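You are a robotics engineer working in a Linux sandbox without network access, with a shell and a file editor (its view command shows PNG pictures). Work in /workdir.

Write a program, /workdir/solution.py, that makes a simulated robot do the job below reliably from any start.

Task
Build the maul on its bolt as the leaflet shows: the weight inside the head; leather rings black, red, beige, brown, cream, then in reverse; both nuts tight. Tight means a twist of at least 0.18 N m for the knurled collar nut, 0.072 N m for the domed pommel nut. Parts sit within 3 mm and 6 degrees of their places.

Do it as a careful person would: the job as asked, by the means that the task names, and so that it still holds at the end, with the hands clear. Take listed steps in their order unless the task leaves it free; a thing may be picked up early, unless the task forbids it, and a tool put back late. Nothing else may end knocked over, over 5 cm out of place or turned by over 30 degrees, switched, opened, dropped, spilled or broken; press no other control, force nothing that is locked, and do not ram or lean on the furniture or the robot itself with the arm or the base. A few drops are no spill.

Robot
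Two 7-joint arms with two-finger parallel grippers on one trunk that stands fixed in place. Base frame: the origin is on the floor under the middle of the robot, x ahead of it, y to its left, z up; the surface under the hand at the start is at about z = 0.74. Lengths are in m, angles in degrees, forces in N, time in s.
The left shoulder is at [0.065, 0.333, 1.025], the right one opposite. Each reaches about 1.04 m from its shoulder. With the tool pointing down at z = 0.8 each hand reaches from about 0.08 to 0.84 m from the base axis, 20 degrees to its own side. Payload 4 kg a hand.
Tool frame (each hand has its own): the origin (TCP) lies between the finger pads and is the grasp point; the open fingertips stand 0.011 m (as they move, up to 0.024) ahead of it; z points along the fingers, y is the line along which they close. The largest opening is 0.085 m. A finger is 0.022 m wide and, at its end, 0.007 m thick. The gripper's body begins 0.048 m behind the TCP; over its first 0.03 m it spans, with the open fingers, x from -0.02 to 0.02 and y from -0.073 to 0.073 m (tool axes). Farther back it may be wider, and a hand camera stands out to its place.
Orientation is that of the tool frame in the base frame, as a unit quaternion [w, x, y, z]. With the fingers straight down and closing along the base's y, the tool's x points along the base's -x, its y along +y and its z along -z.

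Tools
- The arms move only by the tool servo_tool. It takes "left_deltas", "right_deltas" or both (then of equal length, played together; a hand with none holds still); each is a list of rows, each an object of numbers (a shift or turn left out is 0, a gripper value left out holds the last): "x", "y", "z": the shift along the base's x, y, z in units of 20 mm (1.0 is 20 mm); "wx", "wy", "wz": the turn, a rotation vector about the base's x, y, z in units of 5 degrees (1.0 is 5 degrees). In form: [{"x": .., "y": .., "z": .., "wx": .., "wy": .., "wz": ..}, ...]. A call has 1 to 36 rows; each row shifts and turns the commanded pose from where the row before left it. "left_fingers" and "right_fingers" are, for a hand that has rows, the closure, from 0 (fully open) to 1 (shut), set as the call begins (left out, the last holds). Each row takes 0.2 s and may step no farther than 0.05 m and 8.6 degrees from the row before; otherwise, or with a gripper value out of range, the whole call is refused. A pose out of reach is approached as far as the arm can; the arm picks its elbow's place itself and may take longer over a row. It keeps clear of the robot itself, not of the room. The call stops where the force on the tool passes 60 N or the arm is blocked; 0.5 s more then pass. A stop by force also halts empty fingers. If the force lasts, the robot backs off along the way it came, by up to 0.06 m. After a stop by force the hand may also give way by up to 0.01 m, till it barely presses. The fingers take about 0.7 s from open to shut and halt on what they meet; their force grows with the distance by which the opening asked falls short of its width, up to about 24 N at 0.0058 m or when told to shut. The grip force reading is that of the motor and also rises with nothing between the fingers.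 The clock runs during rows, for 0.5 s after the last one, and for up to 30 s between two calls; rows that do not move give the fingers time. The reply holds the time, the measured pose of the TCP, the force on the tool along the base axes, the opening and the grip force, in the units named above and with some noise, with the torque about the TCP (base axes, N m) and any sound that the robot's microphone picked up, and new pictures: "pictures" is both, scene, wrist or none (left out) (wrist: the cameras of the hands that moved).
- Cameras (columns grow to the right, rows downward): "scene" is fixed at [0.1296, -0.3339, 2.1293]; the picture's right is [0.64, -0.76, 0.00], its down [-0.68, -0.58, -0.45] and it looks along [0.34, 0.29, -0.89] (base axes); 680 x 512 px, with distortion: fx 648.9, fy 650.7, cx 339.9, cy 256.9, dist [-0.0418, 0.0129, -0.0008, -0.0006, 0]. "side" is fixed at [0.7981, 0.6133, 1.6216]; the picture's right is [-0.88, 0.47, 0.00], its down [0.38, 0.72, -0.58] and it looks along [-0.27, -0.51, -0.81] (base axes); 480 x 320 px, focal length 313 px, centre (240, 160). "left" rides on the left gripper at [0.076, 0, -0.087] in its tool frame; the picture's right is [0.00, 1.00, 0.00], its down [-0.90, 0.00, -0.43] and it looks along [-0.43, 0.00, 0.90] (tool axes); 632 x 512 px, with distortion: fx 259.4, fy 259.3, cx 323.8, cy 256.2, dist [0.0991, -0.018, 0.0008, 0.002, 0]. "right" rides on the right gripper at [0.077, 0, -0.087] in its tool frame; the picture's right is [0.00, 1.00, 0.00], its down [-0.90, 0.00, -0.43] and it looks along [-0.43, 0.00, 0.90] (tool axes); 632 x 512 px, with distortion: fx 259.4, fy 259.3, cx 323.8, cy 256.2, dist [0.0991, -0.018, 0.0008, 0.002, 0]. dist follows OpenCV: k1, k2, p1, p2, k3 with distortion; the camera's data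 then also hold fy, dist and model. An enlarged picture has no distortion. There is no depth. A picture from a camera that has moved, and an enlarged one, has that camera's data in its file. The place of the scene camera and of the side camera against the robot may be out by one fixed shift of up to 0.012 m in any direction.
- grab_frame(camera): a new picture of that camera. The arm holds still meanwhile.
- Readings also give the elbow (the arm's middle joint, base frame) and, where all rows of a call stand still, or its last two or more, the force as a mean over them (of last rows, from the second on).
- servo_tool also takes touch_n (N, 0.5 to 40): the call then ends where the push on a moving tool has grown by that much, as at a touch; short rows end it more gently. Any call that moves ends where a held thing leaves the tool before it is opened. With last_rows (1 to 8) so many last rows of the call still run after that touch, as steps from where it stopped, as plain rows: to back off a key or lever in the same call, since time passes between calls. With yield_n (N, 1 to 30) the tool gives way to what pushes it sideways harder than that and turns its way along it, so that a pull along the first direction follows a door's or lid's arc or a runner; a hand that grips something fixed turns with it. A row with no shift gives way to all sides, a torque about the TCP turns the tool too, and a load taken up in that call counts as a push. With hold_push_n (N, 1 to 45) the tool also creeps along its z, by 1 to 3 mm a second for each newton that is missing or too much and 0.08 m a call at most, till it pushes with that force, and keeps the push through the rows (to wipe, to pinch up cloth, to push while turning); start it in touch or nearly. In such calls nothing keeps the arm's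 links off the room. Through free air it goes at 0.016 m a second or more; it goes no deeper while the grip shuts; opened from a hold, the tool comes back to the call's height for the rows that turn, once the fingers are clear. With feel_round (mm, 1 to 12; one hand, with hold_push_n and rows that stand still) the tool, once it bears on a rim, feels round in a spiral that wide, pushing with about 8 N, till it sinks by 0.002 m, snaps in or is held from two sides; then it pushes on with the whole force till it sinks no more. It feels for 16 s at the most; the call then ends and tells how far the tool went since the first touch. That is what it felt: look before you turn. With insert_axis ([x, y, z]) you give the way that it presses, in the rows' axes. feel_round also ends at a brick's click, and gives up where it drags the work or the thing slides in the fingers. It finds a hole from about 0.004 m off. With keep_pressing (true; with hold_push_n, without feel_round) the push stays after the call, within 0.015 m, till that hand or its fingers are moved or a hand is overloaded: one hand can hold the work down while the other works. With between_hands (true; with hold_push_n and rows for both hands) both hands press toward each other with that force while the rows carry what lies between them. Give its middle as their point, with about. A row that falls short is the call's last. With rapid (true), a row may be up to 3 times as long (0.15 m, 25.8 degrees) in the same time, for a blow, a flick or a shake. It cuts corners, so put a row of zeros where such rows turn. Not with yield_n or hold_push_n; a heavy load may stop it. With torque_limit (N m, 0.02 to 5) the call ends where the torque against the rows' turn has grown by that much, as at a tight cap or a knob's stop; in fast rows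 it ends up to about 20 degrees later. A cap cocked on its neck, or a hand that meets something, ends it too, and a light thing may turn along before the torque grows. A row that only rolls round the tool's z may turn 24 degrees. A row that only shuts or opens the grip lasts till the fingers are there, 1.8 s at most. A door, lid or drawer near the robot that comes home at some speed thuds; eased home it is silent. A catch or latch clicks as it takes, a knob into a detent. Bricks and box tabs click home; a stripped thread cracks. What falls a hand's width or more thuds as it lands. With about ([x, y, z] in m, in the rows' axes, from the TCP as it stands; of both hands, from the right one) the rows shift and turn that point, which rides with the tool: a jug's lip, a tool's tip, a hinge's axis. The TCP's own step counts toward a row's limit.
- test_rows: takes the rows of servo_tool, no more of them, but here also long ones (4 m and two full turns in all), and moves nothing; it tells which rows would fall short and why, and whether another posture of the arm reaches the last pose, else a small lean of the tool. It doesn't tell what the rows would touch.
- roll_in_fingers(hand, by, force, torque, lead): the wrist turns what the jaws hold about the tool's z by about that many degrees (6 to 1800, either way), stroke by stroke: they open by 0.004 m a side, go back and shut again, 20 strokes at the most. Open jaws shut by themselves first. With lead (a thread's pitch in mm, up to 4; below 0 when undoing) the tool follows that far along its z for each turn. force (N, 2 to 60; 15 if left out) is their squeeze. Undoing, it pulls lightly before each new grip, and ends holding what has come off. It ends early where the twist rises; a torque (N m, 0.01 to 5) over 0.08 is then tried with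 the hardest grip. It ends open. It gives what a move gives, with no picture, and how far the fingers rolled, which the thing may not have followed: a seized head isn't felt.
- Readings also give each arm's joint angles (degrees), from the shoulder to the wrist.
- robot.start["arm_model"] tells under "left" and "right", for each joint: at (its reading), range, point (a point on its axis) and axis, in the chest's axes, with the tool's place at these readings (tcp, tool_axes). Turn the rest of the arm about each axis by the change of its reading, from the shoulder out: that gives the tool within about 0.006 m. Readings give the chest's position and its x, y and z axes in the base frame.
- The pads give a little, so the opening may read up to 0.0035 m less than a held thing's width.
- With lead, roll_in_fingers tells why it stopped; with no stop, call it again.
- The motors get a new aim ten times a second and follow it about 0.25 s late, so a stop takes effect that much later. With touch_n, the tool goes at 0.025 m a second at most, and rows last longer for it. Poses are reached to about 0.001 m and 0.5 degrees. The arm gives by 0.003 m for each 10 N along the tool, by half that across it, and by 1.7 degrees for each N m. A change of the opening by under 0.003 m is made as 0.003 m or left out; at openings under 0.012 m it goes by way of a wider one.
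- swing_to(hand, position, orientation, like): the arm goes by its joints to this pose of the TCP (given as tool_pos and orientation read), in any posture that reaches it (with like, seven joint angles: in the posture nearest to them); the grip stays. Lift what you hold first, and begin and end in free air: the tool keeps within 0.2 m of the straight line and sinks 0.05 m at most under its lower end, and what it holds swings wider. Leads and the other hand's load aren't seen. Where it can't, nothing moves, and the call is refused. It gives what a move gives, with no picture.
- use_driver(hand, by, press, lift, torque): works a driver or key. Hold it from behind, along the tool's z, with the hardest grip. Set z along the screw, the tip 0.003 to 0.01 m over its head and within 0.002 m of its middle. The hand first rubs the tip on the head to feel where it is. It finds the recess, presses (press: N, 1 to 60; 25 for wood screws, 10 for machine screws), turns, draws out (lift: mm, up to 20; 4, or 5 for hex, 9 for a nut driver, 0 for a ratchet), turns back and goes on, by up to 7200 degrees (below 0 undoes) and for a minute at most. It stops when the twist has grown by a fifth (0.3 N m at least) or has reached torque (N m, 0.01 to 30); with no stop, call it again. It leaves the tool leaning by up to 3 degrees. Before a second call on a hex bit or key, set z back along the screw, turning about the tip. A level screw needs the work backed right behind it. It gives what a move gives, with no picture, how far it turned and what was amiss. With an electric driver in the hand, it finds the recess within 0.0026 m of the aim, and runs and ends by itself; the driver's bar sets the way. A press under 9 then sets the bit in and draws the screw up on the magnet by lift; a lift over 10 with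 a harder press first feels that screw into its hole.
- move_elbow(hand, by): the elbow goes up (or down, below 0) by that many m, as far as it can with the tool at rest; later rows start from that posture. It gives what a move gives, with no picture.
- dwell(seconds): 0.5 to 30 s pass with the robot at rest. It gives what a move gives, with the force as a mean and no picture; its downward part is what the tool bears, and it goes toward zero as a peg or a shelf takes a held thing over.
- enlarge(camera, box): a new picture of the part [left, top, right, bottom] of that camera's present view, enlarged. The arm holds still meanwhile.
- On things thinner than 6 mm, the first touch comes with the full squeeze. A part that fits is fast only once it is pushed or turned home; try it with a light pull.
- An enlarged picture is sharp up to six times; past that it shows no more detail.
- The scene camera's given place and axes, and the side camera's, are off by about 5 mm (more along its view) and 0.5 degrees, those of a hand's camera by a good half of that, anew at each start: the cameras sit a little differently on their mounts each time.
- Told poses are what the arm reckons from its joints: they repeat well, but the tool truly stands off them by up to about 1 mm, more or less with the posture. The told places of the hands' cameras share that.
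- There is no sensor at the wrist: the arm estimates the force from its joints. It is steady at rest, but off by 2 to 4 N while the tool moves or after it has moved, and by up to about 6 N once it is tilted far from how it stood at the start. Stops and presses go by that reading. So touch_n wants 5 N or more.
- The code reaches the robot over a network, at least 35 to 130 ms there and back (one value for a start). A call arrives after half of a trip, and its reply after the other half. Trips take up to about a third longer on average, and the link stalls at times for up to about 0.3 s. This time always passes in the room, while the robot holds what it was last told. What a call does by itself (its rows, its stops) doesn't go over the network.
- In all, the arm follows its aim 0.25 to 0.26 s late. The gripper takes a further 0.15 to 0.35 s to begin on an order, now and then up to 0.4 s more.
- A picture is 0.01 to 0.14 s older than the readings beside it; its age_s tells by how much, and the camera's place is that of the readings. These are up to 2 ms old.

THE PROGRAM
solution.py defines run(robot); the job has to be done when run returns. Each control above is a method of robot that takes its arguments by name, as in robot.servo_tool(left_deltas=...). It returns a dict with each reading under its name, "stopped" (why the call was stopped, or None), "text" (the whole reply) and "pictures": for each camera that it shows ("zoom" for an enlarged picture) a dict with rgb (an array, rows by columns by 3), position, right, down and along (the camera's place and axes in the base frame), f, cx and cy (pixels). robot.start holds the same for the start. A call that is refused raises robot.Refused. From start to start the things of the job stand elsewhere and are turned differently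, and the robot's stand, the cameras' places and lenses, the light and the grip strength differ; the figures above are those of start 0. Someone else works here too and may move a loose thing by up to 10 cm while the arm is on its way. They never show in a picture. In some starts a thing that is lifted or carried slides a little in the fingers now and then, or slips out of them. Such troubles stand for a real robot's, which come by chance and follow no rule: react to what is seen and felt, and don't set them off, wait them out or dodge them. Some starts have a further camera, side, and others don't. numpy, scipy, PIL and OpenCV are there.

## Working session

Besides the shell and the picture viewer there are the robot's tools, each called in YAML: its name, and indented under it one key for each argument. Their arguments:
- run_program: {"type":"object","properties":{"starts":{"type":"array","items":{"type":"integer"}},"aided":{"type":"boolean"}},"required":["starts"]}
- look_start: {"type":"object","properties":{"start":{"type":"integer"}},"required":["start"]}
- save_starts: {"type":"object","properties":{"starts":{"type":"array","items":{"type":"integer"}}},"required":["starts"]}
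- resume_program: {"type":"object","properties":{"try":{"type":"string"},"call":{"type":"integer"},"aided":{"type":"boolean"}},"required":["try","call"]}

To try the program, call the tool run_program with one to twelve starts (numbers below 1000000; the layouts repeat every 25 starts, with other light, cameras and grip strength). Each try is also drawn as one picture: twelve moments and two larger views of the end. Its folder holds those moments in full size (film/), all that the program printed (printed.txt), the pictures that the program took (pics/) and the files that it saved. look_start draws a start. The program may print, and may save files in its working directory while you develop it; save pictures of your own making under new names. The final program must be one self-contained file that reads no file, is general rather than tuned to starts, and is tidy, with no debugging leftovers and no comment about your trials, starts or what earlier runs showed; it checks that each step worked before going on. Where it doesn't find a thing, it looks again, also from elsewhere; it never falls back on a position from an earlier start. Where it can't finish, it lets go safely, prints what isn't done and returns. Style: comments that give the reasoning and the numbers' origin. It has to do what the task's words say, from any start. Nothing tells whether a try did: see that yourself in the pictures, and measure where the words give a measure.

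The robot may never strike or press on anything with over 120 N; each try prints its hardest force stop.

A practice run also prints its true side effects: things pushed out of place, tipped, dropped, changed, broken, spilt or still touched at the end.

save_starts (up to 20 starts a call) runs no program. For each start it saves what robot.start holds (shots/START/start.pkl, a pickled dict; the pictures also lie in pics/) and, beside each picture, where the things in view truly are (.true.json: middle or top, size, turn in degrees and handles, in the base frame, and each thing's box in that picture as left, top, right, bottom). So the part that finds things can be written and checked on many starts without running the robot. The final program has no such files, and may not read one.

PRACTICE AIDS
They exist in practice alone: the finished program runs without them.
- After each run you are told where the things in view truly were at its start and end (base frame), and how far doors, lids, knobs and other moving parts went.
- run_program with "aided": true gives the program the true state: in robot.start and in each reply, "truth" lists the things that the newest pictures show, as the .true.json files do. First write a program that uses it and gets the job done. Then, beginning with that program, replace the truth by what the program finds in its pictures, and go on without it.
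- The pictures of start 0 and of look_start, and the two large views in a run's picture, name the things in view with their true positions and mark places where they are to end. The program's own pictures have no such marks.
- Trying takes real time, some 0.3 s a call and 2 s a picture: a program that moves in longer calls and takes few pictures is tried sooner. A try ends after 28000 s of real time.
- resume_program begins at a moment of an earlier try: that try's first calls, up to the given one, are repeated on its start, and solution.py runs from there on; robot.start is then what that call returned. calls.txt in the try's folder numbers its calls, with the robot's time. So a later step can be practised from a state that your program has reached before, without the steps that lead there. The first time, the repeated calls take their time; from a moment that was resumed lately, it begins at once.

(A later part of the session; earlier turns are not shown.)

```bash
        """From which side the hand comes: from its shoulder, unless something stands there."""
        tip, terrain = self.tips[arm], self.terrain(hold.kind, with_bolt=False)
        for turn in (0, 15, -15, 30, -30, 45, -45):
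            azimuth = arm.bearing(tip) + turn
            pose = hold.pose(at_height(tip, seat + 5 * MM), azimuth)
            if terrain.crowding(pose, hold.kind.diameter) is not None and arm.reaches(pose):
                return azimuth
        raise Setback("the hand has no room at the bolt")

    def line_up(self, arm, azimuth, first):
        """Brings the held part's hole over the bolt's tip, 3 mm above it.

        Part and tip are measured in one picture, so the errors of camera and arm cancel.
        For that picture the part is held just beyond the tip.
        """
        hold, kind, tip = arm.load, arm.load.kind, self.tips[arm]
        over = (kind.height / 2 + 12 * MM) * UP
        beyond = hold.pose(tip + over + (kind.radius + 9 * MM) * heading(azimuth), azimuth)
        if first:
            arm.travel(beyond)
        else:
            arm.go(arm.aim.at_height(beyond.position[2]), beyond, speed=0.06)
        self.hint = at_height(tip, MAT)
        view = arm.zoom(np.vstack([arm.pose.to_base(kind.body(hold.middle, hold.frame[:, 2])), tip]), 0.011)
        seen, score = measure_hold(view, arm.pose, hold, 3)
        end = fit_bolt_tip(view, tip, 4 * MM)
        note("line up", (seen.middle - hold.middle) @ hold.frame * 1000, seen.lean, score, "tip", (end.centre - tip) * 1000, end.score)  #D
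        if score < 0.25 or not seen.clears_bolt(seat_heights()[self.step]):
            self.set_down(arm)
            raise Setback(f"the {kind.name} has shifted in the fingers")
        if end.score < 0.3:
            self.set_down(arm)
            self.find_bolt_again(arm)
            raise Setback("the bolt's tip was not where it had been")
        arm.load = seen
        arm.go(seen.pose(end.centre + over, azimuth), speed=0.06)
        arm.settle(seen.pose(end.centre + (kind.height / 2 + 3 * MM) * UP, azimuth))

    def find_bolt_again(self, arm):
        self.look_at(arm, self.bench.bolt, short=0.035)
        jig = self.bench.find_jig()
        for hand in (self.right, self.left):
            self.locate_bolt(self.take(hand), self.bench.bolt if jig is None else jig)

    def lower(self, arm, z, speed, force=9):
        """Lowers the held part's middle to a height. Returns how far short of it a touch stopped it."""
        arm.go(arm.aim.moved((z - arm.pose.to_base(arm.load.middle)[2]) * UP), speed=speed, touch_n=force)
        return arm.pose.to_base(arm.load.middle)[2] - z

    def thread(self, arm, seat):
        """Slides the held part down the bolt as far as it goes without turning."""
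        kind = arm.load.kind
        azimuth = self.bolt_azimuth(arm, arm.load, seat)
        bias = self.tips[arm][2] - BOLT_TIP
        for attempt in range(4):
            self.line_up(arm, azimuth, attempt == 0)
            half = kind.height / 2
            if kind is POMMEL:
                goal = BOLT_TIP + half - 2 * MM
            elif kind is COLLAR:
                goal = SHOULDER + half - 1 * MM
            else:
                goal = seat + max(arm.load.overhang() + MM, 0.7 * MM)
            # Slowly where the hole meets an edge: the tip, the shoulder and, for the head, the weight.
            edges = [BOLT_TIP, SHOULDER] + [BOLT_HEAD + PLATE.height + WEIGHT.height] * (kind is HEAD)
            legs = [(z + half + dz, speed) for z in edges for dz, speed in ((3 * MM, 0.025), (-5 * MM, 0.008))][1:]
            for z, speed in [leg for leg in legs if leg[0] > goal + 2 * MM] + [(goal, 0.008 if kind in THREADS else 0.025)]:
                short = self.lower(arm, z + bias, speed, 6 if kind in THREADS and z == goal else 9)
                note("  lowered", z * 1000, "short", short * 1000, "F", arm.reply[arm.hand + "_wrist_force"], true(kind, arm.pose.to_base(arm.load.middle)))  #D
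                if short > 1.5 * MM:
                    break
            if z + short < goal + (3.5 if kind in THREADS else 2) * MM:
                return azimuth
        self.withdraw(arm)
        raise Setback(f"the {kind.name} does not go down the bolt")

    def withdraw(self, arm):
        arm.go(arm.aim.moved((BOLT_TIP + 0.04 - arm.pose.to_base(arm.load.middle)[2]) * UP), speed=0.05)
        self.set_down(arm)

    def height_on_bolt(self, arm, kind, seat):
        """How high the part is on the bolt, or None if it isn't on it. The hand is beside the bolt."""
        tip = self.tips[arm]
        bias = tip[2] - BOLT_TIP
        heights = seat + bias + np.arange(-2, 30, 2) * MM
        view = arm.zoom(np.array([at_height(tip, z) for z in heights[[0, -1]]]), kind.radius + 0.012)
        model = part_edges(view, kind, ANY_EDGE)
        fit = best_fit(view, model, [Fit(at_height(tip, z), UP) for z in heights], [0.7 * MM, 0.7 * MM, 1.5 * MM], 1, 0.8 * MM)
        note("on bolt", (fit.centre - at_height(tip, seat + bias)) * 1000, fit.score, true(kind, fit.centre))  #D
        return fit.centre[2] - bias if fit.score > 0.25 else None

    def back_off(self, arm, azimuth):
        arm.go(arm.aim.moved(0.012 * UP - 0.012 * heading(azimuth)), arm.aim.moved(0.04 * UP - 0.075 * heading(azimuth)), speed=0.08)

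    def mount(self):
        """Puts the next part on."""
        kind, seat = ORDER[self.step], seat_heights()[self.step]
        self.hint, self.failed = self.tall[kind].centre if kind in self.tall else None, []
        for _ in range(10):
            try:
                arm, sure = self.pick(kind)
                if not (sure and arm.load.clears_bolt(seat)):
                    self.set_down(arm)
                    continue
                azimuth = self.thread(arm, seat)
                if kind in THREADS:
                    self.screw(arm, azimuth, seat)
                arm.let_go(kind.diameter + SPARE)
                self.back_off(arm, azimuth)
                self.height_on_bolt(arm, kind, seat)
                return
            except Setback as setback:
                print(f"Trying again: {setback}.")
                for arm in self.arms:
                    if arm.load:
                        self.set_down(arm)
                    if arm.aim.position[2] < CRUISE - MM:
                        arm.jaws(max(arm.width, kind.diameter + SPARE))
                        arm.rise()
        raise Unfinished(f"the {kind.name} would not go on")

    def screw(self, arm, azimuth, seat):
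        kind, pitch = arm.load.kind, THREADS[arm.load.kind][0]
        tip = self.tips[arm]
        axis_point = arm.pose.to_base(arm.load.middle)
        z = axis_point[2]
        hold = Hold.planned(kind, 35, kind.height / 2 - 2 * MM)
        seat = seat + tip[2] - BOLT_TIP
        sweep = 45
        for stroke in range(40):
            turn = sweep * (1 if stroke == 0 else 2)
            drop = min(pitch * turn / 360, max(z - seat, 0))
            start, count = arm.aim, int(turn / 8) + 1
            arm.go(*[start.turned(axis_point, -turn * i / count).moved(-drop * i / count * UP) for i in range(1, count + 1)], turn_rate=42)
            z -= drop
            arm.jaws(0, rows=2)
            held = arm.twist
            arm.load = None
            arm.jaws(kind.diameter + SPARE, rows=2)
            note("stroke", stroke, "z", z * 1000, "held", held, "free", arm.twist, "diff", held - arm.twist, true(kind, at_height(tip, z)), arm.joints)  #D
            if abs(held - arm.twist) > 0.2:
                break
            start = hold.pose(at_height(axis_point, z), azimuth - sweep)
            arm.go(*[start.turned(axis_point, 2 * sweep * i / 12) for i in range(13)], turn_rate=42)
            arm.jaws(0, rows=2)

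    def build(self):
        self.survey()
        for kind in (HEAD, WEIGHT):
            self.find(kind)
        while self.step < len(ORDER):
            note("=====", self.step, ORDER[self.step].name, self.left.reply["t"], self.right.reply["t"])  #D
            self.mount()
            self.step += 1


def run(robot):
    job = Job(robot)
    try:
        job.build()
        print("The maul is built and both nuts are tight.")
    except (Unfinished, Setback, robot.Refused) as trouble:
        print(f"Stopped: {trouble}. Not on the bolt: {', '.join(kind.name for kind in ORDER[job.step:])}.")
    for arm in job.arms:
        job.park(arm)
EOF
cat > src/90_debug.py <<'EOF'


TRUTH = []
def keep_truth(reply):
    if reply.get("truth"): TRUTH[:] = reply["truth"]
def true(kind, centre):
    key = dict(plate="plate", weight="weight", head="nylon", nut=kind.name.split()[0], washer="washer", ring=kind.name.split()[0])[kind.name.split()[-1]]
    things = [t for t in TRUTH if key in t["name"].split()]
    if not things: return ""
    t = min(things, key=lambda t: np.linalg.norm(np.array(t["centre"]) - centre))
    e = (centre - t["centre"]) * 1000
    return "{err %.1f %.1f %.1f tilt %s yaw %s}" % (*e, t.get("tilt", 0), t.get("yaw"))
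def note(*items):
    def f(x):
        if isinstance(x, (float, np.floating)): return "%.3g" % x if abs(x) < 10 else "%.1f" % x
        if isinstance(x, (np.ndarray, list)): return "[" + " ".join("%.3f" % v if np.abs(x).max() < 1.2 and np.abs(x).max() > 0.7 and len(x) == 3 and x[2] > 0.7 else "%.1f" % v for v in x) + "]"
        return str(x)
    print(*map(f, items))
EOF
python3 - <<'EOF'
s=open('/workdir/dev/src/20_parts.py').read()
s=s.replace('''BOLT_TIP =''','''SHOULDER = TABLE + 0.100        # where the 16 mm shank, threaded at its end, goes over into the 10 mm one
BOLT_TIP =''')
s+='''
# Each nut's pitch, and the twist (N m) that the task calls tight.
THREADS = {COLLAR: (2 * MM, 0.18), POMMEL: (1.5 * MM, 0.072)}
'''
open('/workdir/dev/src/20_parts.py','w').write(s)
s=open('/workdir/dev/src/35_partfit.py').read()
s=s.replace('''def along_ray(view, point, z):
    """The point at height z that the camera sees in line with the given one."""
    return view.eye + (point - view.eye) * (z - view.eye[2]) / (point[2] - view.eye[2])''','''def along_ray(eye, point, z):
    """The point at height z that an eye sees in line with the given one."""
    return eye + (point - eye) * (z - eye[2]) / (point[2] - eye[2])''').replace('along_ray(view,','along_ray(view.eye,')
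open('/workdir/dev/src/35_partfit.py','w').write(s)
s=open('/workdir/dev/src/40_bench.py').read().replace('along_ray(view,','along_ray(view.eye,')
a=s.index('    def sightings')
s=s[:a]+'''    def colour_at(self, spot, kind):
        """The colour of whatever lies at a spot, leaving out where this kind has its hole."""
        face = disc(0.8 * kind.radius, 0.5 * kind.hole + 2 * MM)
        cells = self.cells(spot[:2] + (np.argwhere(face) - len(face) // 2) * CELL)
        colours = self.colour[cells]
        return np.median(colours[colours[:, 1] >= min(0.075, colours[:, 1].max())], axis=0)

    def sightings(self, kind):
        """Blobs that may be a part of this kind, likeliest first."""
        loose = self.thing & ~self.fixed & ~self.within(self.bolt, 0.028)
        r = kind.radius
        roundness = mean_over(loose, disc(r)) - mean_over(self.thing, disc(1.9 * r, 1.4 * r))
        found = []
        for cell in peaks(cv2.GaussianBlur(roundness, (0, 0), 1.5), 6, 0.25):
            misfit = kind.colour_misfit(self.colour_at(self.points[cell], kind))
            if misfit < 6:
                found.append((misfit + 6 * (1 - roundness[cell]), self.points[cell]))
        return [point for _, point in sorted(found, key=lambda item: item[0])]
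'''
open('/workdir/dev/src/40_bench.py','w').write(s)
s=open('/workdir/dev/src/30_vision.py').read()
s=s.replace('def __init__(self, picture, offset=np.zeros(3)):','def __init__(self, picture, offset=np.zeros(3)):')
open('/workdir/dev/src/30_vision.py','w').write(s)
EOF
cat > build.sh <<'EOF'
#!/bin/bash
# build.sh [final] : solution.py from src/
cd /workdir/dev
if [ "$1" = final ]; then cat src/[0-8]*.py | grep -v '#D$' > ../solution.py; else cat src/[0-9]*.py $1 > ../solution.py; fi
python3 -m py_compile ../solution.py && wc -l ../solution.py
EOF
chmod +x build.sh; sed -i 's/\[1-8\]/[0-9]/' lib.py; ./build.sh
cat > t14.py <<'EOF'
from lib import *
from common import load
import time
np.set_printoptions(precision=1,suppress=True,linewidth=150)
for k,z in zip(ORDER,seat_heights()):
    print(k.name,round(z,4),sorted({h.lean for c,h in holds_for(k,z) if h.clears_bolt(z)}),end='; ')
print()
# first swing: least y of the right elbow against the wall
from common import truth
for s in range(25):
    st=load(s); ch=Chain(st,'right'); t=time.time(); q=ch.posture(Pose(np.array([0.40,-0.34,CRUISE]),leaning(0,12))); q0=np.array(st['right_joint angles'])
    by=[t['centre'][1] for t in truth(s) if 'washer' in t['name']][0]+0.345
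    F=[ch.forward(q0+(q-q0)*f) for f in np.linspace(0,1,21)]
    print(s,round(min(f[1][3:,1].min() for f in F)-(by-0.65),2),round(min(f[0].position[2] for f in F),2),end=' | ')
print(q,time.time()-t)
EOF
python3 t14.py
```

```text
1409 ../solution.py
brass plate 0.767 [50]; steel weight 0.796 [50]; nylon head 0.796 [50]; brass plate 0.825 [50]; collar nut 0.834 [35, 50]; black ring 0.845 [35, 50]; red ring 0.855 [35, 50]; beige ring 0.865 [35, 50]; brown ring 0.875 [35, 50]; cream ring 0.885 [35, 50]; cream ring 0.895 [35, 50]; brown ring 0.905 [35, 50]; beige ring 0.915 [35, 50]; red ring 0.925 [35, 50]; black ring 0.935 [35, 50]; butt washer 0.9425 [35, 50]; pommel nut 0.954 [35, 50]; 
0 0.28 1.05 | 1 0.28 1.05 | 2 0.38 1.05 | 3 0.27 1.05 | 4 0.36 1.05 | 5 0.37 1.05 | 6 0.33 1.05 | 7 0.33 1.05 | 8 0.33 1.05 | 9 0.26 1.05 | 10 0.36 1.05 | 11 0.3 1.05 | 12 0.33 1.05 | 13 0.4 1.05 | 14 0.4 1.05 | 15 0.44 1.05 | 16 0.29 1.05 | 17 0.33 1.05 | 18 0.23 1.05 | 19 0.38 1.05 | 20 0.3 1.02 | 21 0.32 1.04 | 22 0.33 1.05 | 23 0.29 1.05 | 24 0.27 1.03 | [ -2.3  -3.4   0.  110.4  -0.6  61.    2.5] 0.0072629451751708984
```

```bash
cd /workdir && ls dev/src && cat dev/build.sh && cat dev/src/10_geometry* dev/src/20_parts* dev/src/30_vision*
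```

```text
10_geometry.py
20_parts.py
30_vision.py
35_partfit.py
40_bench.py
50_arm.py
60_grasp.py
70_job.py
90_debug.py
#!/bin/bash
# build.sh [final] : solution.py from src/
cd /workdir/dev
if [ "$1" = final ]; then cat src/[0-8]*.py | grep -v '#D$' > ../solution.py; else cat src/[0-9]*.py $1 > ../solution.py; fi
python3 -m py_compile ../solution.py && wc -l ../solution.py
import functools
import heapq
import itertools
from dataclasses import dataclass

import cv2
import numpy as np
from scipy import ndimage
from scipy.spatial.transform import Rotation

MM = 0.001
UP = np.array([0.0, 0.0, 1.0])
TABLE = 0.740       # the task's table height
MAT = 0.748         # top of the two blue mats, triangulated from the hand cameras
FULL_OPEN = 0.085
CRUISE = 1.05       # tool height at which hand and load pass over bolt (0.956) and leaflet (0.97)


class Setback(Exception):
    """A try did not work; the part is sought afresh and the step is tried again."""


class Unfinished(Exception):
    """The job cannot go on."""


# --------------------------------------------------------------------------- geometry

def unit(v):
    return v / (np.linalg.norm(v, axis=-1, keepdims=True) + 1e-12)


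def rotation(vector):
    """Rotation matrix of a rotation vector in radians."""
    return cv2.Rodrigues(np.asarray(vector, float))[0]


def rotation_vector(matrix):
    return Rotation.from_matrix(matrix).as_rotvec()


def heading(azimuth):
    return np.array([np.cos(np.radians(azimuth)), np.sin(np.radians(azimuth)), 0.0])


def azimuth_of(v):
    return np.degrees(np.arctan2(v[1], v[0]))


def wrapped(degrees):
    return (degrees + 180) % 360 - 180


def angle_between(a, b):
    return np.degrees(np.arccos(np.clip(a @ b, -1, 1)))


def apart(a, b):
    """Distance of two points as seen from above."""
    return np.hypot(a[0] - b[0], a[1] - b[1])


def at_height(point, z):
    return np.array([point[0], point[1], z])


def across(axis):
    """Two unit vectors square to an axis and to each other."""
    first = unit(np.cross(axis, [0, 1, 0] if abs(axis[1]) < 0.9 else [1, 0, 0]))
    return first, np.cross(axis, first)


def leaning(azimuth, lean):
    """Tool axes with the fingers leaning from straight down toward the azimuth, the jaws
    closing level. With a positive lean the camera rides on the upper side."""
    ahead, sin, cos = heading(azimuth), np.sin(np.radians(lean)), np.cos(np.radians(lean))
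    x, z = cos * ahead + sin * UP, sin * ahead - cos * UP
    return np.stack([x, np.cross(z, x), z], axis=1)


def fingertip(width):
    """Tool z of the fingertips. The pads ride on 57 mm links, which gives the task's
    11 mm when open and 24 mm when nearly shut."""
    return np.sqrt(0.057 ** 2 - (width / 2 - 0.005) ** 2) - 0.0325


@dataclass
class Pose:
    """A place and axes of the tool in the base frame."""
    position: np.ndarray
    axes: np.ndarray

    def moved(self, shift):
        return Pose(self.position + shift, self.axes)

    def at_height(self, z):
        return Pose(at_height(self.position, z), self.axes)

    def turned(self, pivot, degrees):
        """Turned about the upright line through a point."""
        turn = rotation(np.radians(degrees) * UP)
        return Pose(pivot + turn @ (self.position - pivot), turn @ self.axes)

    def toward(self, other, share):
        turn = rotation(share * rotation_vector(other.axes @ self.axes.T))
        return Pose(self.position + share * (other.position - self.position), turn @ self.axes)

    def angle_to(self, other):
        return np.degrees(np.linalg.norm(rotation_vector(other.axes @ self.axes.T)))

    def to_base(self, points):
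        return self.position + points @ self.axes.T

    def to_tool(self, points):
        return (points - self.position) @ self.axes


# --------------------------------------------------------------------------- the parts

BEVEL = 0.58 * MM       # the chamfer on every outer rim


@dataclass(frozen=True)
class Kind:
    """One sort of part, a body of revolution. Sizes were measured in enlarged pictures."""
    name: str
    diameter: float
    height: float
    hole: float
    funnel: float           # chamfer of the hole
    dome: float             # height of a domed top
    colour: tuple           # tone less the table's, then its usual scatter (see tone)
    mirror: bool = False    # a glossy side shows the table's colour, not its own

    @property
    def radius(self):
        return self.diameter / 2

    def rims(self):
        """(radius, height above the middle) of the circles that span the outer shape."""
        r, h = self.radius, self.height / 2
        lower = [(r - BEVEL, -h), (r, BEVEL - h)]
        if not self.dome:
            return lower + [(r, h - BEVEL), (r - BEVEL, h)]
        return lower + [(r * np.cos(a), h - self.dome * (1 - np.sin(a))) for a in np.linspace(0, 1.5, 10)]

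    def low_point(self, tilt):
        """How far the lowest point lies under the middle at that tilt."""
        return max(r * np.sin(np.radians(tilt)) - z * np.cos(np.radians(tilt)) for r, z in self.rims())

    def body(self, centre, axis):
        """Points whose convex hull is the part."""
        return np.vstack([circle(centre + z * axis, axis, r) for r, z in self.rims()])

    def colour_misfit(self, colour):
        """How many times its usual scatter a colour is away from this kind's."""
        return np.linalg.norm((colour - self.colour[0]) / self.colour[1], axis=-1)


def part_kind(name, millimetres, colour, mirror=False):
    return Kind(name, *(size * MM for size in millimetres), colour, mirror)


# Metal goes from dark to burnt-out white with the angle of the light, hence its wide scatter.
BRASS = ((0.0, 0.33, -0.45), (0.35, 0.15, 0.30))
PLATE = part_kind("brass plate", (48, 6, 16.4, 1, 0), BRASS)
WEIGHT = part_kind("steel weight", (30, 52, 16.4, 1, 0), ((-0.1, 0.17, 0.12), (0.3, 0.06, 0.1)), True)
HEAD = part_kind("nylon head", (52, 52, 30.7, 1.5, 0), ((0.4, 0.19, 0.08), (0.2, 0.06, 0.1)))
COLLAR = part_kind("collar nut", (32, 12, 16.4, 1, 0), BRASS)
BLACK = part_kind("black ring", (28, 10, 10.7, 1, 0), ((-0.8, 0.23, 0.07), (0.2, 0.07, 0.1)), True)
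RED = part_kind("red ring", (29.4, 10, 10.7, 1, 0), ((-0.7, 1.0, 0.02), (0.2, 0.15, 0.1)))
BEIGE = part_kind("beige ring", (31, 10, 10.7, 1, 0), ((0.08, 0.33, -0.19), (0.15, 0.07, 0.08)))
BROWN = part_kind("brown ring", (32.9, 10, 10.7, 1, 0), ((-0.63, 0.58, -0.18), (0.2, 0.08, 0.1)))
CREAM = part_kind("cream ring", (34, 10, 10.7, 1, 0), ((0.3, 0.19, 0.05), (0.17, 0.06, 0.1)))
WASHER = part_kind("butt washer", (30, 5, 10.7, 1, 0), ((0.1, 0.17, 0.13), (0.3, 0.06, 0.1)), True)
POMMEL = part_kind("pommel nut", (30, 18, 10.7, 1, 10), BRASS)

RINGS = [BLACK, RED, BEIGE, BROWN, CREAM]
ORDER = [PLATE, WEIGHT, HEAD, PLATE, COLLAR] + RINGS + RINGS[::-1] + [WASHER, POMMEL]

# The bolt stands head down in its jig. Heights over the table, triangulated:
JIG_TOP = TABLE + 0.010
BOLT_HEAD = TABLE + 0.024       # the face on which the first plate lies
SHOULDER = TABLE + 0.100        # where the 16 mm shank, threaded at its end, goes over into the 10 mm one
BOLT_TIP = TABLE + 0.2155
TIP_FACE = 3.8 * MM            # radius of the flat end

# Each nut's pitch, and the twist (N m) that the task calls tight.
THREADS = {COLLAR: (2 * MM, 0.18), POMMEL: (1.5 * MM, 0.072)}


# --------------------------------------------------------------------------- pictures

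def tone(rgb):
    """Colours as log brightness, redness log(R/G) and blueness log(B/G).

    The green table and the blue mats happen to share one redness, in light and in shade,
    and every part is redder than that; so redness outlines the parts. The added 8 counts
    keep the grain of dark pixels from passing for colour.
    """
    red, green, blue = np.moveaxis(np.log(rgb + 8), -1, 0)
    return np.stack([green, red - green, blue - green], axis=-1)


class View:
    """A hand camera's picture with the camera's place, corrected by its measured offset."""

    def __init__(self, picture, offset=np.zeros(3)):
        self.axes = np.array([picture["right"], picture["down"], picture["along"]], float)
        self.eye = np.array(picture["position"]) + offset @ self.axes
        self.focal = np.array([picture["f"], picture.get("fy", picture["f"])])
        self.middle = np.array([picture["cx"], picture["cy"]])
        self.lens = picture.get("dist")
        self.rgb = cv2.GaussianBlur(picture["rgb"].astype(np.float32), (0, 0), 0.8)

    def project(self, points):
        local = (points - self.eye) @ self.axes.T
        flat = local[..., :2] / np.maximum(local[..., 2:], 1e-3)
        if self.lens is not None:
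            k1, k2, p1, p2 = self.lens[:4]
            x, y = flat[..., 0], flat[..., 1]
            r2 = np.minimum(x * x + y * y, 3.0)     # the polynomial folds back outside the picture
            gain = 1 + k1 * r2 + k2 * r2 * r2
            flat = np.stack([x * gain + 2 * p1 * x * y + p2 * (r2 + 2 * x * x),
                             y * gain + 2 * p2 * x * y + p1 * (r2 + 2 * y * y)], axis=-1)
        return flat * self.focal + self.middle

    def sample(self, pixels, image=None):
        """Values at a 2-D array of pixel positions; NaN outside the picture."""
        pixels = pixels.astype(np.float32)
        return cv2.remap(self.rgb if image is None else image, pixels[..., 0], pixels[..., 1],
                         cv2.INTER_LINEAR, borderValue=(np.nan,) * 4)

    def pixels_per_metre(self, point):
        return self.focal[0] / ((point - self.eye) @ self.axes[2])


# What counts as an edge, as weights on the step (inner side less outer side) in brightness,
# redness and blueness. The first row counts in that direction only, the second in either.
ANY_EDGE = np.array([[0, 0, 0], [1, 1.5, 1]])
REDDER = np.array([[0, 2.5, 0], [0, 0, 0]])
REDDER_OR_SHADED = np.array([[0, 2.5, 0], [0.7, 0, 0]])
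BRIGHTER = np.array([[1.5, 0, 0], [0, 0, 0]])


def circle(centre, axis, radius, count=60):
    angles = np.arange(count) * 2 * np.pi / count
    u, v = across(axis)
    return centre + radius * (np.outer(np.cos(angles), u) + np.outer(np.sin(angles), v))


def loop_edges(view, points, cue):
    """A closed convex curve as edge samples: points, outward picture normals, cues."""
    pixels = view.project(points)
    tangent = unit(np.roll(pixels, -1, axis=0) - np.roll(pixels, 1, axis=0))
    normals = tangent[:, ::-1] * [1, -1]
    if np.sum(normals * (pixels - pixels.mean(axis=0))) < 0:
        normals = -normals
    return points, normals, np.tile(cue, (len(points), 1, 1))


def outline_edges(view, points, cue, count=90):
    """Evenly spaced edge samples on the outline of the points' convex hull."""
    pixels = view.project(points)
    hull = cv2.convexHull(pixels.astype(np.float32), returnPoints=False)[:, 0]
    hull = np.append(hull, hull[0])
    length = np.append(0, np.cumsum(np.linalg.norm(np.diff(pixels[hull], axis=0), axis=1)))
    steps = np.arange(count) * length[-1] / count
    return loop_edges(view, np.stack([np.interp(steps, length, c) for c in points[hull].T], 1), cue)


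def some(edges, keep):
    return tuple(column[keep] for column in edges)


def joined(groups):
    return tuple(np.concatenate(column) for column in zip(*groups))


def steps_along(view, pixels, normals, cues, reach):
    """Every edge that the picture shows along each normal: its distance and its clearness."""
    distance = np.arange(-reach - 2, reach + 3)
    profile = view.sample(pixels[:, None] + normals[:, None] * distance[:, None])
    # Edges are placed by plain counts: in logarithms the blur would shift them to the dark side.
    slope = np.nan_to_num(np.linalg.norm(profile[:, :-2] - profile[:, 2:], axis=2))
    before, peak, after = slope[:, :-2], slope[:, 1:-1], slope[:, 2:]
    is_peak = (peak >= before) & (peak > after)
    fraction = is_peak * 0.5 * (after - before) / np.maximum(2 * peak - before - after, 1e-6)
    tones = tone(profile)
    step = np.nan_to_num(tones[:, :-4] - tones[:, 4:])
    strength = np.hypot(np.maximum(np.sum(step * cues[:, None, 0], axis=2), 0),
                        np.linalg.norm(step * cues[:, None, 1], axis=2))
    # A step of 12 % counts half; the grain is about 3 %, a real rim 25 % and more.
    return distance[2:-2] + fraction, is_peak * strength ** 2 / (strength ** 2 + 0.12 ** 2)


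@dataclass
class Fit:
    centre: np.ndarray
    axis: np.ndarray
    score: float = 0.0      # the share of the model's edges that the picture shows

    @property
    def tilt(self):
        return angle_between(self.axis, UP)


def fit_edges(view, model, guess, play, tilt_play, reach, finest=1.0):
    """Moves a model from a guessed pose until its edges lie on the picture's.

    model(centre, axis) gives edge samples. play (m, along the base axes) and tilt_play
    (degrees) say how far the guess may be out; reach (m) is how far edges are sought at
    first. The search narrows round by round, down to `finest` pixels, so that the two
    edges of a chamfer first act as one and are then told apart.
    """
    centre, axis = guess.centre.copy(), guess.axis.copy()
    stiffness = 1 / np.append(np.ones(3) * play, [np.radians(tilt_play)] * 3) ** 2
    widest = max(reach * view.pixels_per_metre(centre), finest)
    rounds = 2 + int(2 * np.log2(widest / finest))
    for width in np.append(np.geomspace(widest, finest, rounds), finest):
        points, normals, cues = model(centre, axis)
        pixels = view.project(points)
        distance, clearness = steps_along(view, pixels, normals, cues, int(2.5 * width) + 1)
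        moves = [np.eye(3)[i] for i in range(3)] + [np.cross(e, points - centre) for e in np.eye(3)]
        slope = np.stack([np.sum((view.project(points + 1e-5 * move) - pixels) * normals, 1) / 1e-5
                          for move in moves], axis=1)
        to_guess = np.append(guess.centre - centre, np.cross(axis, guess.axis))
        change = np.zeros(6)
        for _ in range(4):
            pull = clearness * np.exp(-0.5 * ((distance - (slope @ change)[:, None]) / width) ** 2)
            total = pull.sum(axis=1)
            target = (pull * distance).sum(axis=1) / (total + 1e-9)
            # Neighbouring samples err together, so all of them weigh as a dozen.
            weight = total / (total + 0.3) * 12 / len(points) / width ** 2
            change = np.linalg.solve((slope.T * weight) @ slope + np.diag(stiffness),
                                     (slope.T * weight) @ target + stiffness * to_guess)
        centre, axis = centre + change[:3], rotation(change[3:]) @ axis
    return Fit(centre, axis, pull.max(axis=1).mean())


def camera_offset(view, tool):
    """Where the camera truly sits, less its told place, along the picture's axes.

    The told place is out by some 3 mm. The open fingertips are always in view and their
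    size is given by the task, so their outline shows the error.
    """
    tip, corner = fingertip(FULL_OPEN), 3.5 * MM
    arc = np.linspace(0, np.pi / 2, 7)
    half = [(0.011 - corner * (1 - np.cos(a)), tip - corner * (1 - np.sin(a))) for a in arc]
    half.append((0.011, tip - 0.03))
    pads = [np.array([[s * x, side * (FULL_OPEN / 2 + y), z] for x, z in half for s in (1, -1)
                      for y in (0, 6.5 * MM)]) for side in (1, -1)]

    def fingertips(centre, _):
        edges = joined([outline_edges(view, centre + pad @ tool.axes.T, REDDER, 200) for pad in pads])
        return some(edges, (edges[0] - centre) @ tool.axes[:, 2] > tip - 0.009)

    fit = fit_edges(view, fingertips, Fit(tool.position, UP), 5 * MM, 0.01, 4 * MM)
    return view.axes @ (tool.position - fit.centre), fit.score
```

```bash
cd /workdir && cat dev/src/35_partfit* dev/src/40_bench*
```

```text
def part_edges(view, kind, outline_cue):
    """The model of a part for fit_edges: its outline, and the rims of a face that shows."""
    def model(centre, axis):
        groups = [outline_edges(view, kind.body(centre, axis), outline_cue)]
        to_eye = unit(view.eye - centre)
        side = np.sign(axis @ to_eye)
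        out, half, bore = side * axis, kind.height / 2, kind.hole / 2
        face_shows = unit(view.eye - centre - half * out) @ out > 0.15
        if face_shows and not (kind.dome and side > 0):
            for r, z in ((kind.radius - BEVEL, half), (bore + kind.funnel, half), (bore, half - kind.funnel)):
                groups.append(loop_edges(view, circle(centre + z * out, axis, r, 45), ANY_EDGE))
            if not kind.dome:
                # The far end of the bore, as much of it as is seen through the near end.
                far = circle(centre - (half - kind.funnel) * out, axis, bore, 45)
                sight = view.eye - far
                through = far + sight * (2 * (half - kind.funnel) / (sight @ out))[:, None]
                seen = np.linalg.norm(through - centre - (half - kind.funnel) * out, axis=1) < bore - 0.4 * MM
                groups.append(some(loop_edges(view, far, ANY_EDGE), seen))
        return joined(groups)
    return model


def table_cue(kind):
    return REDDER_OR_SHADED if kind.mirror else REDDER


def best_fit(view, model, guesses, play, tilt_play, reach):
    return max((fit_edges(view, model, guess, play, tilt_play, reach) for guess in guesses),
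               key=lambda fit: fit.score)


def along_ray(eye, point, z):
    """The point at height z that an eye sees in line with the given one."""
    return eye + (point - eye) * (z - eye[2]) / (point[2] - eye[2])


def fit_loose_part(view, kind, spot, tilted_like=None):
    """The pose of a part that shows at `spot`, however it lies: flat, propped or on its side.

    With tilted_like, an axis known from an earlier picture, only that tilt is tried.
    """
    model = part_edges(view, kind, table_cue(kind))
    axes = [UP] if tilted_like is None else [UP, tilted_like]
    if tilted_like is None:
        for tilt, count in [(22, 6), (50, 6), (90, 12)] + [(130, 6), (175, 1)] * bool(kind.dome):
            circuit = 180 if tilt == 90 and not kind.dome else 360
            axes += [rotation(np.radians(tilt) * heading(a)) @ UP for a in np.arange(count) * circuit / count]
    rough = []
    for axis in axes:
        guess = Fit(spot, axis)
        guess.centre = along_ray(view.eye, spot, MAT - 2 * MM + kind.low_point(guess.tilt))
        rough.append(fit_edges(view, model, guess, [0.01, 0.01, 0.004], 10 if rough else 0.3, 4 * MM, 2.5))

    def on_each_floor(fit, floors):
        return [Fit(along_ray(view.eye, fit.centre, z + kind.low_point(fit.tilt)), fit.axis) for z in floors]

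    play = [0.003, 0.003, 0.0005]
    flat = best_fit(view, model, on_each_floor(rough[0], (TABLE, MAT, MAT + 8 * MM)), play, 0.3, 0.7 * MM)
    likely = sorted(rough[1:], key=lambda fit: -fit.score)[:4]
    free = best_fit(view, model, [g for fit in likely for g in on_each_floor(fit, (TABLE, MAT))], play, 5, 0.7 * MM)
    if not kind.dome and free.axis[2] < 0:
        free.axis = -free.axis      # both ends are alike
    # Two more freedoms always fit a little better; and nothing here props a part by under 5 degrees.
    return free if free.tilt > 5 and free.score > flat.score + 0.02 else Fit(flat.centre, UP, flat.score)


def fit_bolt_tip(view, guess, reach):
    """The bolt's flat end, which mirrors the ceiling and so is a bright disc from above.
    It is sought within reach of the guess, at the guess's height."""
    step = 0.25 * MM
    span = np.arange(-reach - 6 * MM, reach + 6 * MM, step)
    plane = guess + np.stack(np.meshgrid(span, span, [0], indexing="ij"), axis=-1)[:, :, 0]
    light = np.log(np.nan_to_num(view.sample(view.project(plane))[..., 1]) + 8)
    # The disc must outshine its chamfer on every side, which the hexagon's corners don't.
    inside = cv2.blur(light, (17, 17))
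    rim = cv2.blur(light, (3, 3))
    shifts = np.round(circle(np.zeros(3), UP, (TIP_FACE + 0.6 * MM) / step, 16)[:, :2]).astype(int)
    contrast = np.mean([np.clip(inside - np.roll(rim, shift, (0, 1)), -0.1, 0.1) for shift in shifts], axis=0)
    contrast -= np.sqrt(np.maximum(cv2.blur(light ** 2, (17, 17)) - inside ** 2, 0))
    contrast[np.linalg.norm(plane - guess, axis=2) > reach] = -np.inf
    guesses = [Fit(plane[cell], UP) for cell in peaks(contrast, 9, -1)[:5]]
    return best_fit(view, lambda centre, axis: loop_edges(view, circle(centre, axis, TIP_FACE), BRIGHTER),
                    guesses, [0.002, 0.002, 1e-5], 0.01, 0.5 * MM)


def peaks(image, size, least):
    """The cells that top all within `size` cells and reach `least`, highest first."""
    top = (image >= ndimage.maximum_filter(image, 2 * size + 1)) & (image > least)
    return sorted(zip(*np.nonzero(top)), key=lambda cell: -image[cell])


def meeting_point(rays):
    """The point nearest to some rays, each given as an eye and a point on it."""
    squares = [np.eye(3) - np.outer(unit(p - eye), unit(p - eye)) for eye, p in rays]
    return np.linalg.solve(sum(squares), sum(s @ eye for s, (eye, _) in zip(squares, rays)))


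# --------------------------------------------------------------------------- the table top

CELL = 2 * MM


def disc(radius, inner=-1.0):
    span = np.arange(-round(radius / CELL), round(radius / CELL) + 1) * CELL
    distance = np.hypot(*np.meshgrid(span, span))
    return ((distance <= radius + 1e-6) & (distance > inner)).astype(np.uint8)


def mean_over(image, kernel):
    return cv2.filter2D(image.astype(np.float32), -1, kernel / kernel.sum())


class Bench:
    """A map of the table from above, renewed wherever a wide picture shows it."""

    CORNER = np.array([0.10, -0.90])    # with SHAPE: all that the hands can reach
    SHAPE = (520, 850)

    def __init__(self):
        self.points = np.dstack([*(np.indices(self.SHAPE) * CELL + self.CORNER[:, None, None]),
                                 np.full(self.SHAPE, MAT)])
        self.slant = np.full(self.SHAPE, 90.0)          # how obliquely each cell was seen
        self.colour = np.zeros(self.SHAPE + (3,))       # its tone less the table's
        self.fresh = np.zeros(self.SHAPE, bool)         # seen in the newest picture
        self.bolt = None

    def cells(self, points):
        index = np.round((points[..., :2] - self.CORNER) / CELL).astype(int)
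        return tuple(np.moveaxis(np.clip(index, 0, np.array(self.SHAPE) - 1), -1, 0))

    def within(self, point, radius):
        return np.linalg.norm(self.points[..., :2] - point[:2], axis=2) < radius

    def covered(self, points, margin):
        """The cells under the convex hull of some points."""
        mask = np.zeros(self.SHAPE, np.uint8)
        corners = np.stack(self.cells(points), axis=1)[:, ::-1].astype(np.int32)
        cv2.fillConvexPoly(mask, cv2.convexHull(corners), 1)
        return cv2.dilate(mask, disc(margin)) > 0

    def hidden_by(self, view, points):
        """The cells that a body covers in a picture."""
        return self.covered(np.array([along_ray(view.eye, p, MAT) for p in points]), 4 * MM)

    def update(self, view):
        colour = tone(view.sample(view.project(self.points)))
        sight = self.points - view.eye
        slant = np.degrees(np.arccos(-sight[..., 2] / np.linalg.norm(sight, axis=2)))
        right, down, depth = np.moveaxis(sight @ view.axes.T, -1, 0)
        # The open fingers fill the picture below its middle, but for the gap between them.
        clear = (down < 0.1 * depth) | ((abs(right) < 0.29 * depth) & (down < 0.6 * depth))
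        seen = clear & (slant < 60) & np.isfinite(colour[..., 0])
        if self.bolt is not None:
            stack = [circle(at_height(self.bolt, z), UP, r, 12) for z, r in
                     ((BOLT_HEAD, 0.027), (BOLT_HEAD + 0.064, 0.027), (BOLT_TIP + 0.012, 0.018))]
            seen &= ~self.hidden_by(view, np.vstack(stack))
        # Table and mats fill most of what lies under the camera and are the least red of it.
        under = seen & (slant < 42)
        redness = np.percentile(colour[under, 1], 25)
        bare = seen & (colour[..., 1] < redness + 0.05)
        blueness = np.percentile(colour[bare & under, 2], 12)
        # Brightness is taken against the bare surface nearby, which lies in the same shade.
        weight = cv2.GaussianBlur(bare.astype(np.float32), (0, 0), 0.03 / CELL) + 1e-3
        light = cv2.GaussianBlur(np.where(bare, colour[..., 0], 0), (0, 0), 0.03 / CELL)
        colour[..., 0] -= (light + 1e-3 * np.median(colour[bare, 0])) / weight
        colour[..., 1:] -= (redness, blueness)
        self.fresh = seen & (slant < np.maximum(self.slant, 42))
        self.colour[self.fresh], self.slant[self.fresh] = colour[self.fresh], slant[self.fresh]
        self.classify()

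    def classify(self):
        seen = self.slant < 90
        thing = seen & (self.colour[..., 1] > 0.075)    # half-way from the table to plain grey
        bare = seen & ~thing
        nearest = ndimage.distance_transform_edt(~bare, return_distances=False, return_indices=True)
        on_mat = cv2.medianBlur((self.colour[..., 2] > 0.11).astype(np.uint8)[tuple(nearest)], 5)
        self.floor = np.where(on_mat, MAT, TABLE)
        # Holes are filled; then the mats' brown edges, which are mere lines, are wiped away.
        labels, _ = ndimage.label(~thing)
        thing |= (np.bincount(labels.ravel()) < 0.03 ** 2 / CELL ** 2)[labels]
        self.thing = cv2.morphologyEx(thing.astype(np.uint8), cv2.MORPH_OPEN, disc(4.5 * MM)) > 0
        # What is wider than any part, or was never seen, is wall, leaflet, other furniture or the jig.
        square = np.ones((int(0.075 / CELL),) * 2, np.uint8)
        self.fixed = cv2.morphologyEx((self.thing | ~seen).astype(np.uint8), cv2.MORPH_OPEN, square) > 0
        if self.bolt is not None:
            self.floor[self.jig] = JIG_TOP
            self.fixed &= ~self.within(self.bolt, 0.12)
            self.thing &= ~self.jig | (np.linalg.norm(self.colour - self.jig_colour, axis=2) > 0.3)

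    def find_jig(self):
        """The middle of the jig: a dark grey plate some 0.11 m square, with bare table round it."""
        grey = self.thing & (self.colour[..., 0] < 0) & (self.colour[..., 1] < 0.35)
        likeness = mean_over(grey, disc(0.062)) - mean_over(self.thing | self.fixed, disc(0.115, 0.09))
        found = peaks(likeness, 10, 0.35)
        return self.points[found[0]] if found else None

    def place_jig(self, bolt):
        """Notes the bolt's place and the outline of the plate around it."""
        plate = cv2.morphologyEx((self.thing & self.within(bolt, 0.095)).astype(np.uint8), cv2.MORPH_CLOSE, disc(0.012))
        plate = cv2.morphologyEx(plate, cv2.MORPH_OPEN, np.ones((int(0.06 / CELL),) * 2, np.uint8))
        self.jig = (cv2.dilate(plate, disc(4 * MM)) > 0) | self.within(bolt, 0.055)
        self.jig_colour = np.median(self.colour[self.jig], axis=0)
        self.bolt = bolt
        self.classify()

    def colour_at(self, spot, kind):
        """The colour of whatever lies at a spot, leaving out where this kind has its hole."""
        face = disc(0.8 * kind.radius, 0.5 * kind.hole + 2 * MM)
        cells = self.cells(spot[:2] + (np.argwhere(face) - len(face) // 2) * CELL)
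        colours = self.colour[cells]
        return np.median(colours[colours[:, 1] >= min(0.075, colours[:, 1].max())], axis=0)

    def sightings(self, kind):
        """Blobs that may be a part of this kind, likeliest first."""
        loose = self.thing & ~self.fixed & ~self.within(self.bolt, 0.028)
        r = kind.radius
        roundness = mean_over(loose, disc(r)) - mean_over(self.thing, disc(1.9 * r, 1.4 * r))
        found = []
        for cell in peaks(cv2.GaussianBlur(roundness, (0, 0), 1.5), 6, 0.25):
            misfit = kind.colour_misfit(self.colour_at(self.points[cell], kind))
            if misfit < 6:
                found.append((misfit + 6 * (1 - roundness[cell]), self.points[cell]))
        return [point for _, point in sorted(found, key=lambda item: item[0])]
```

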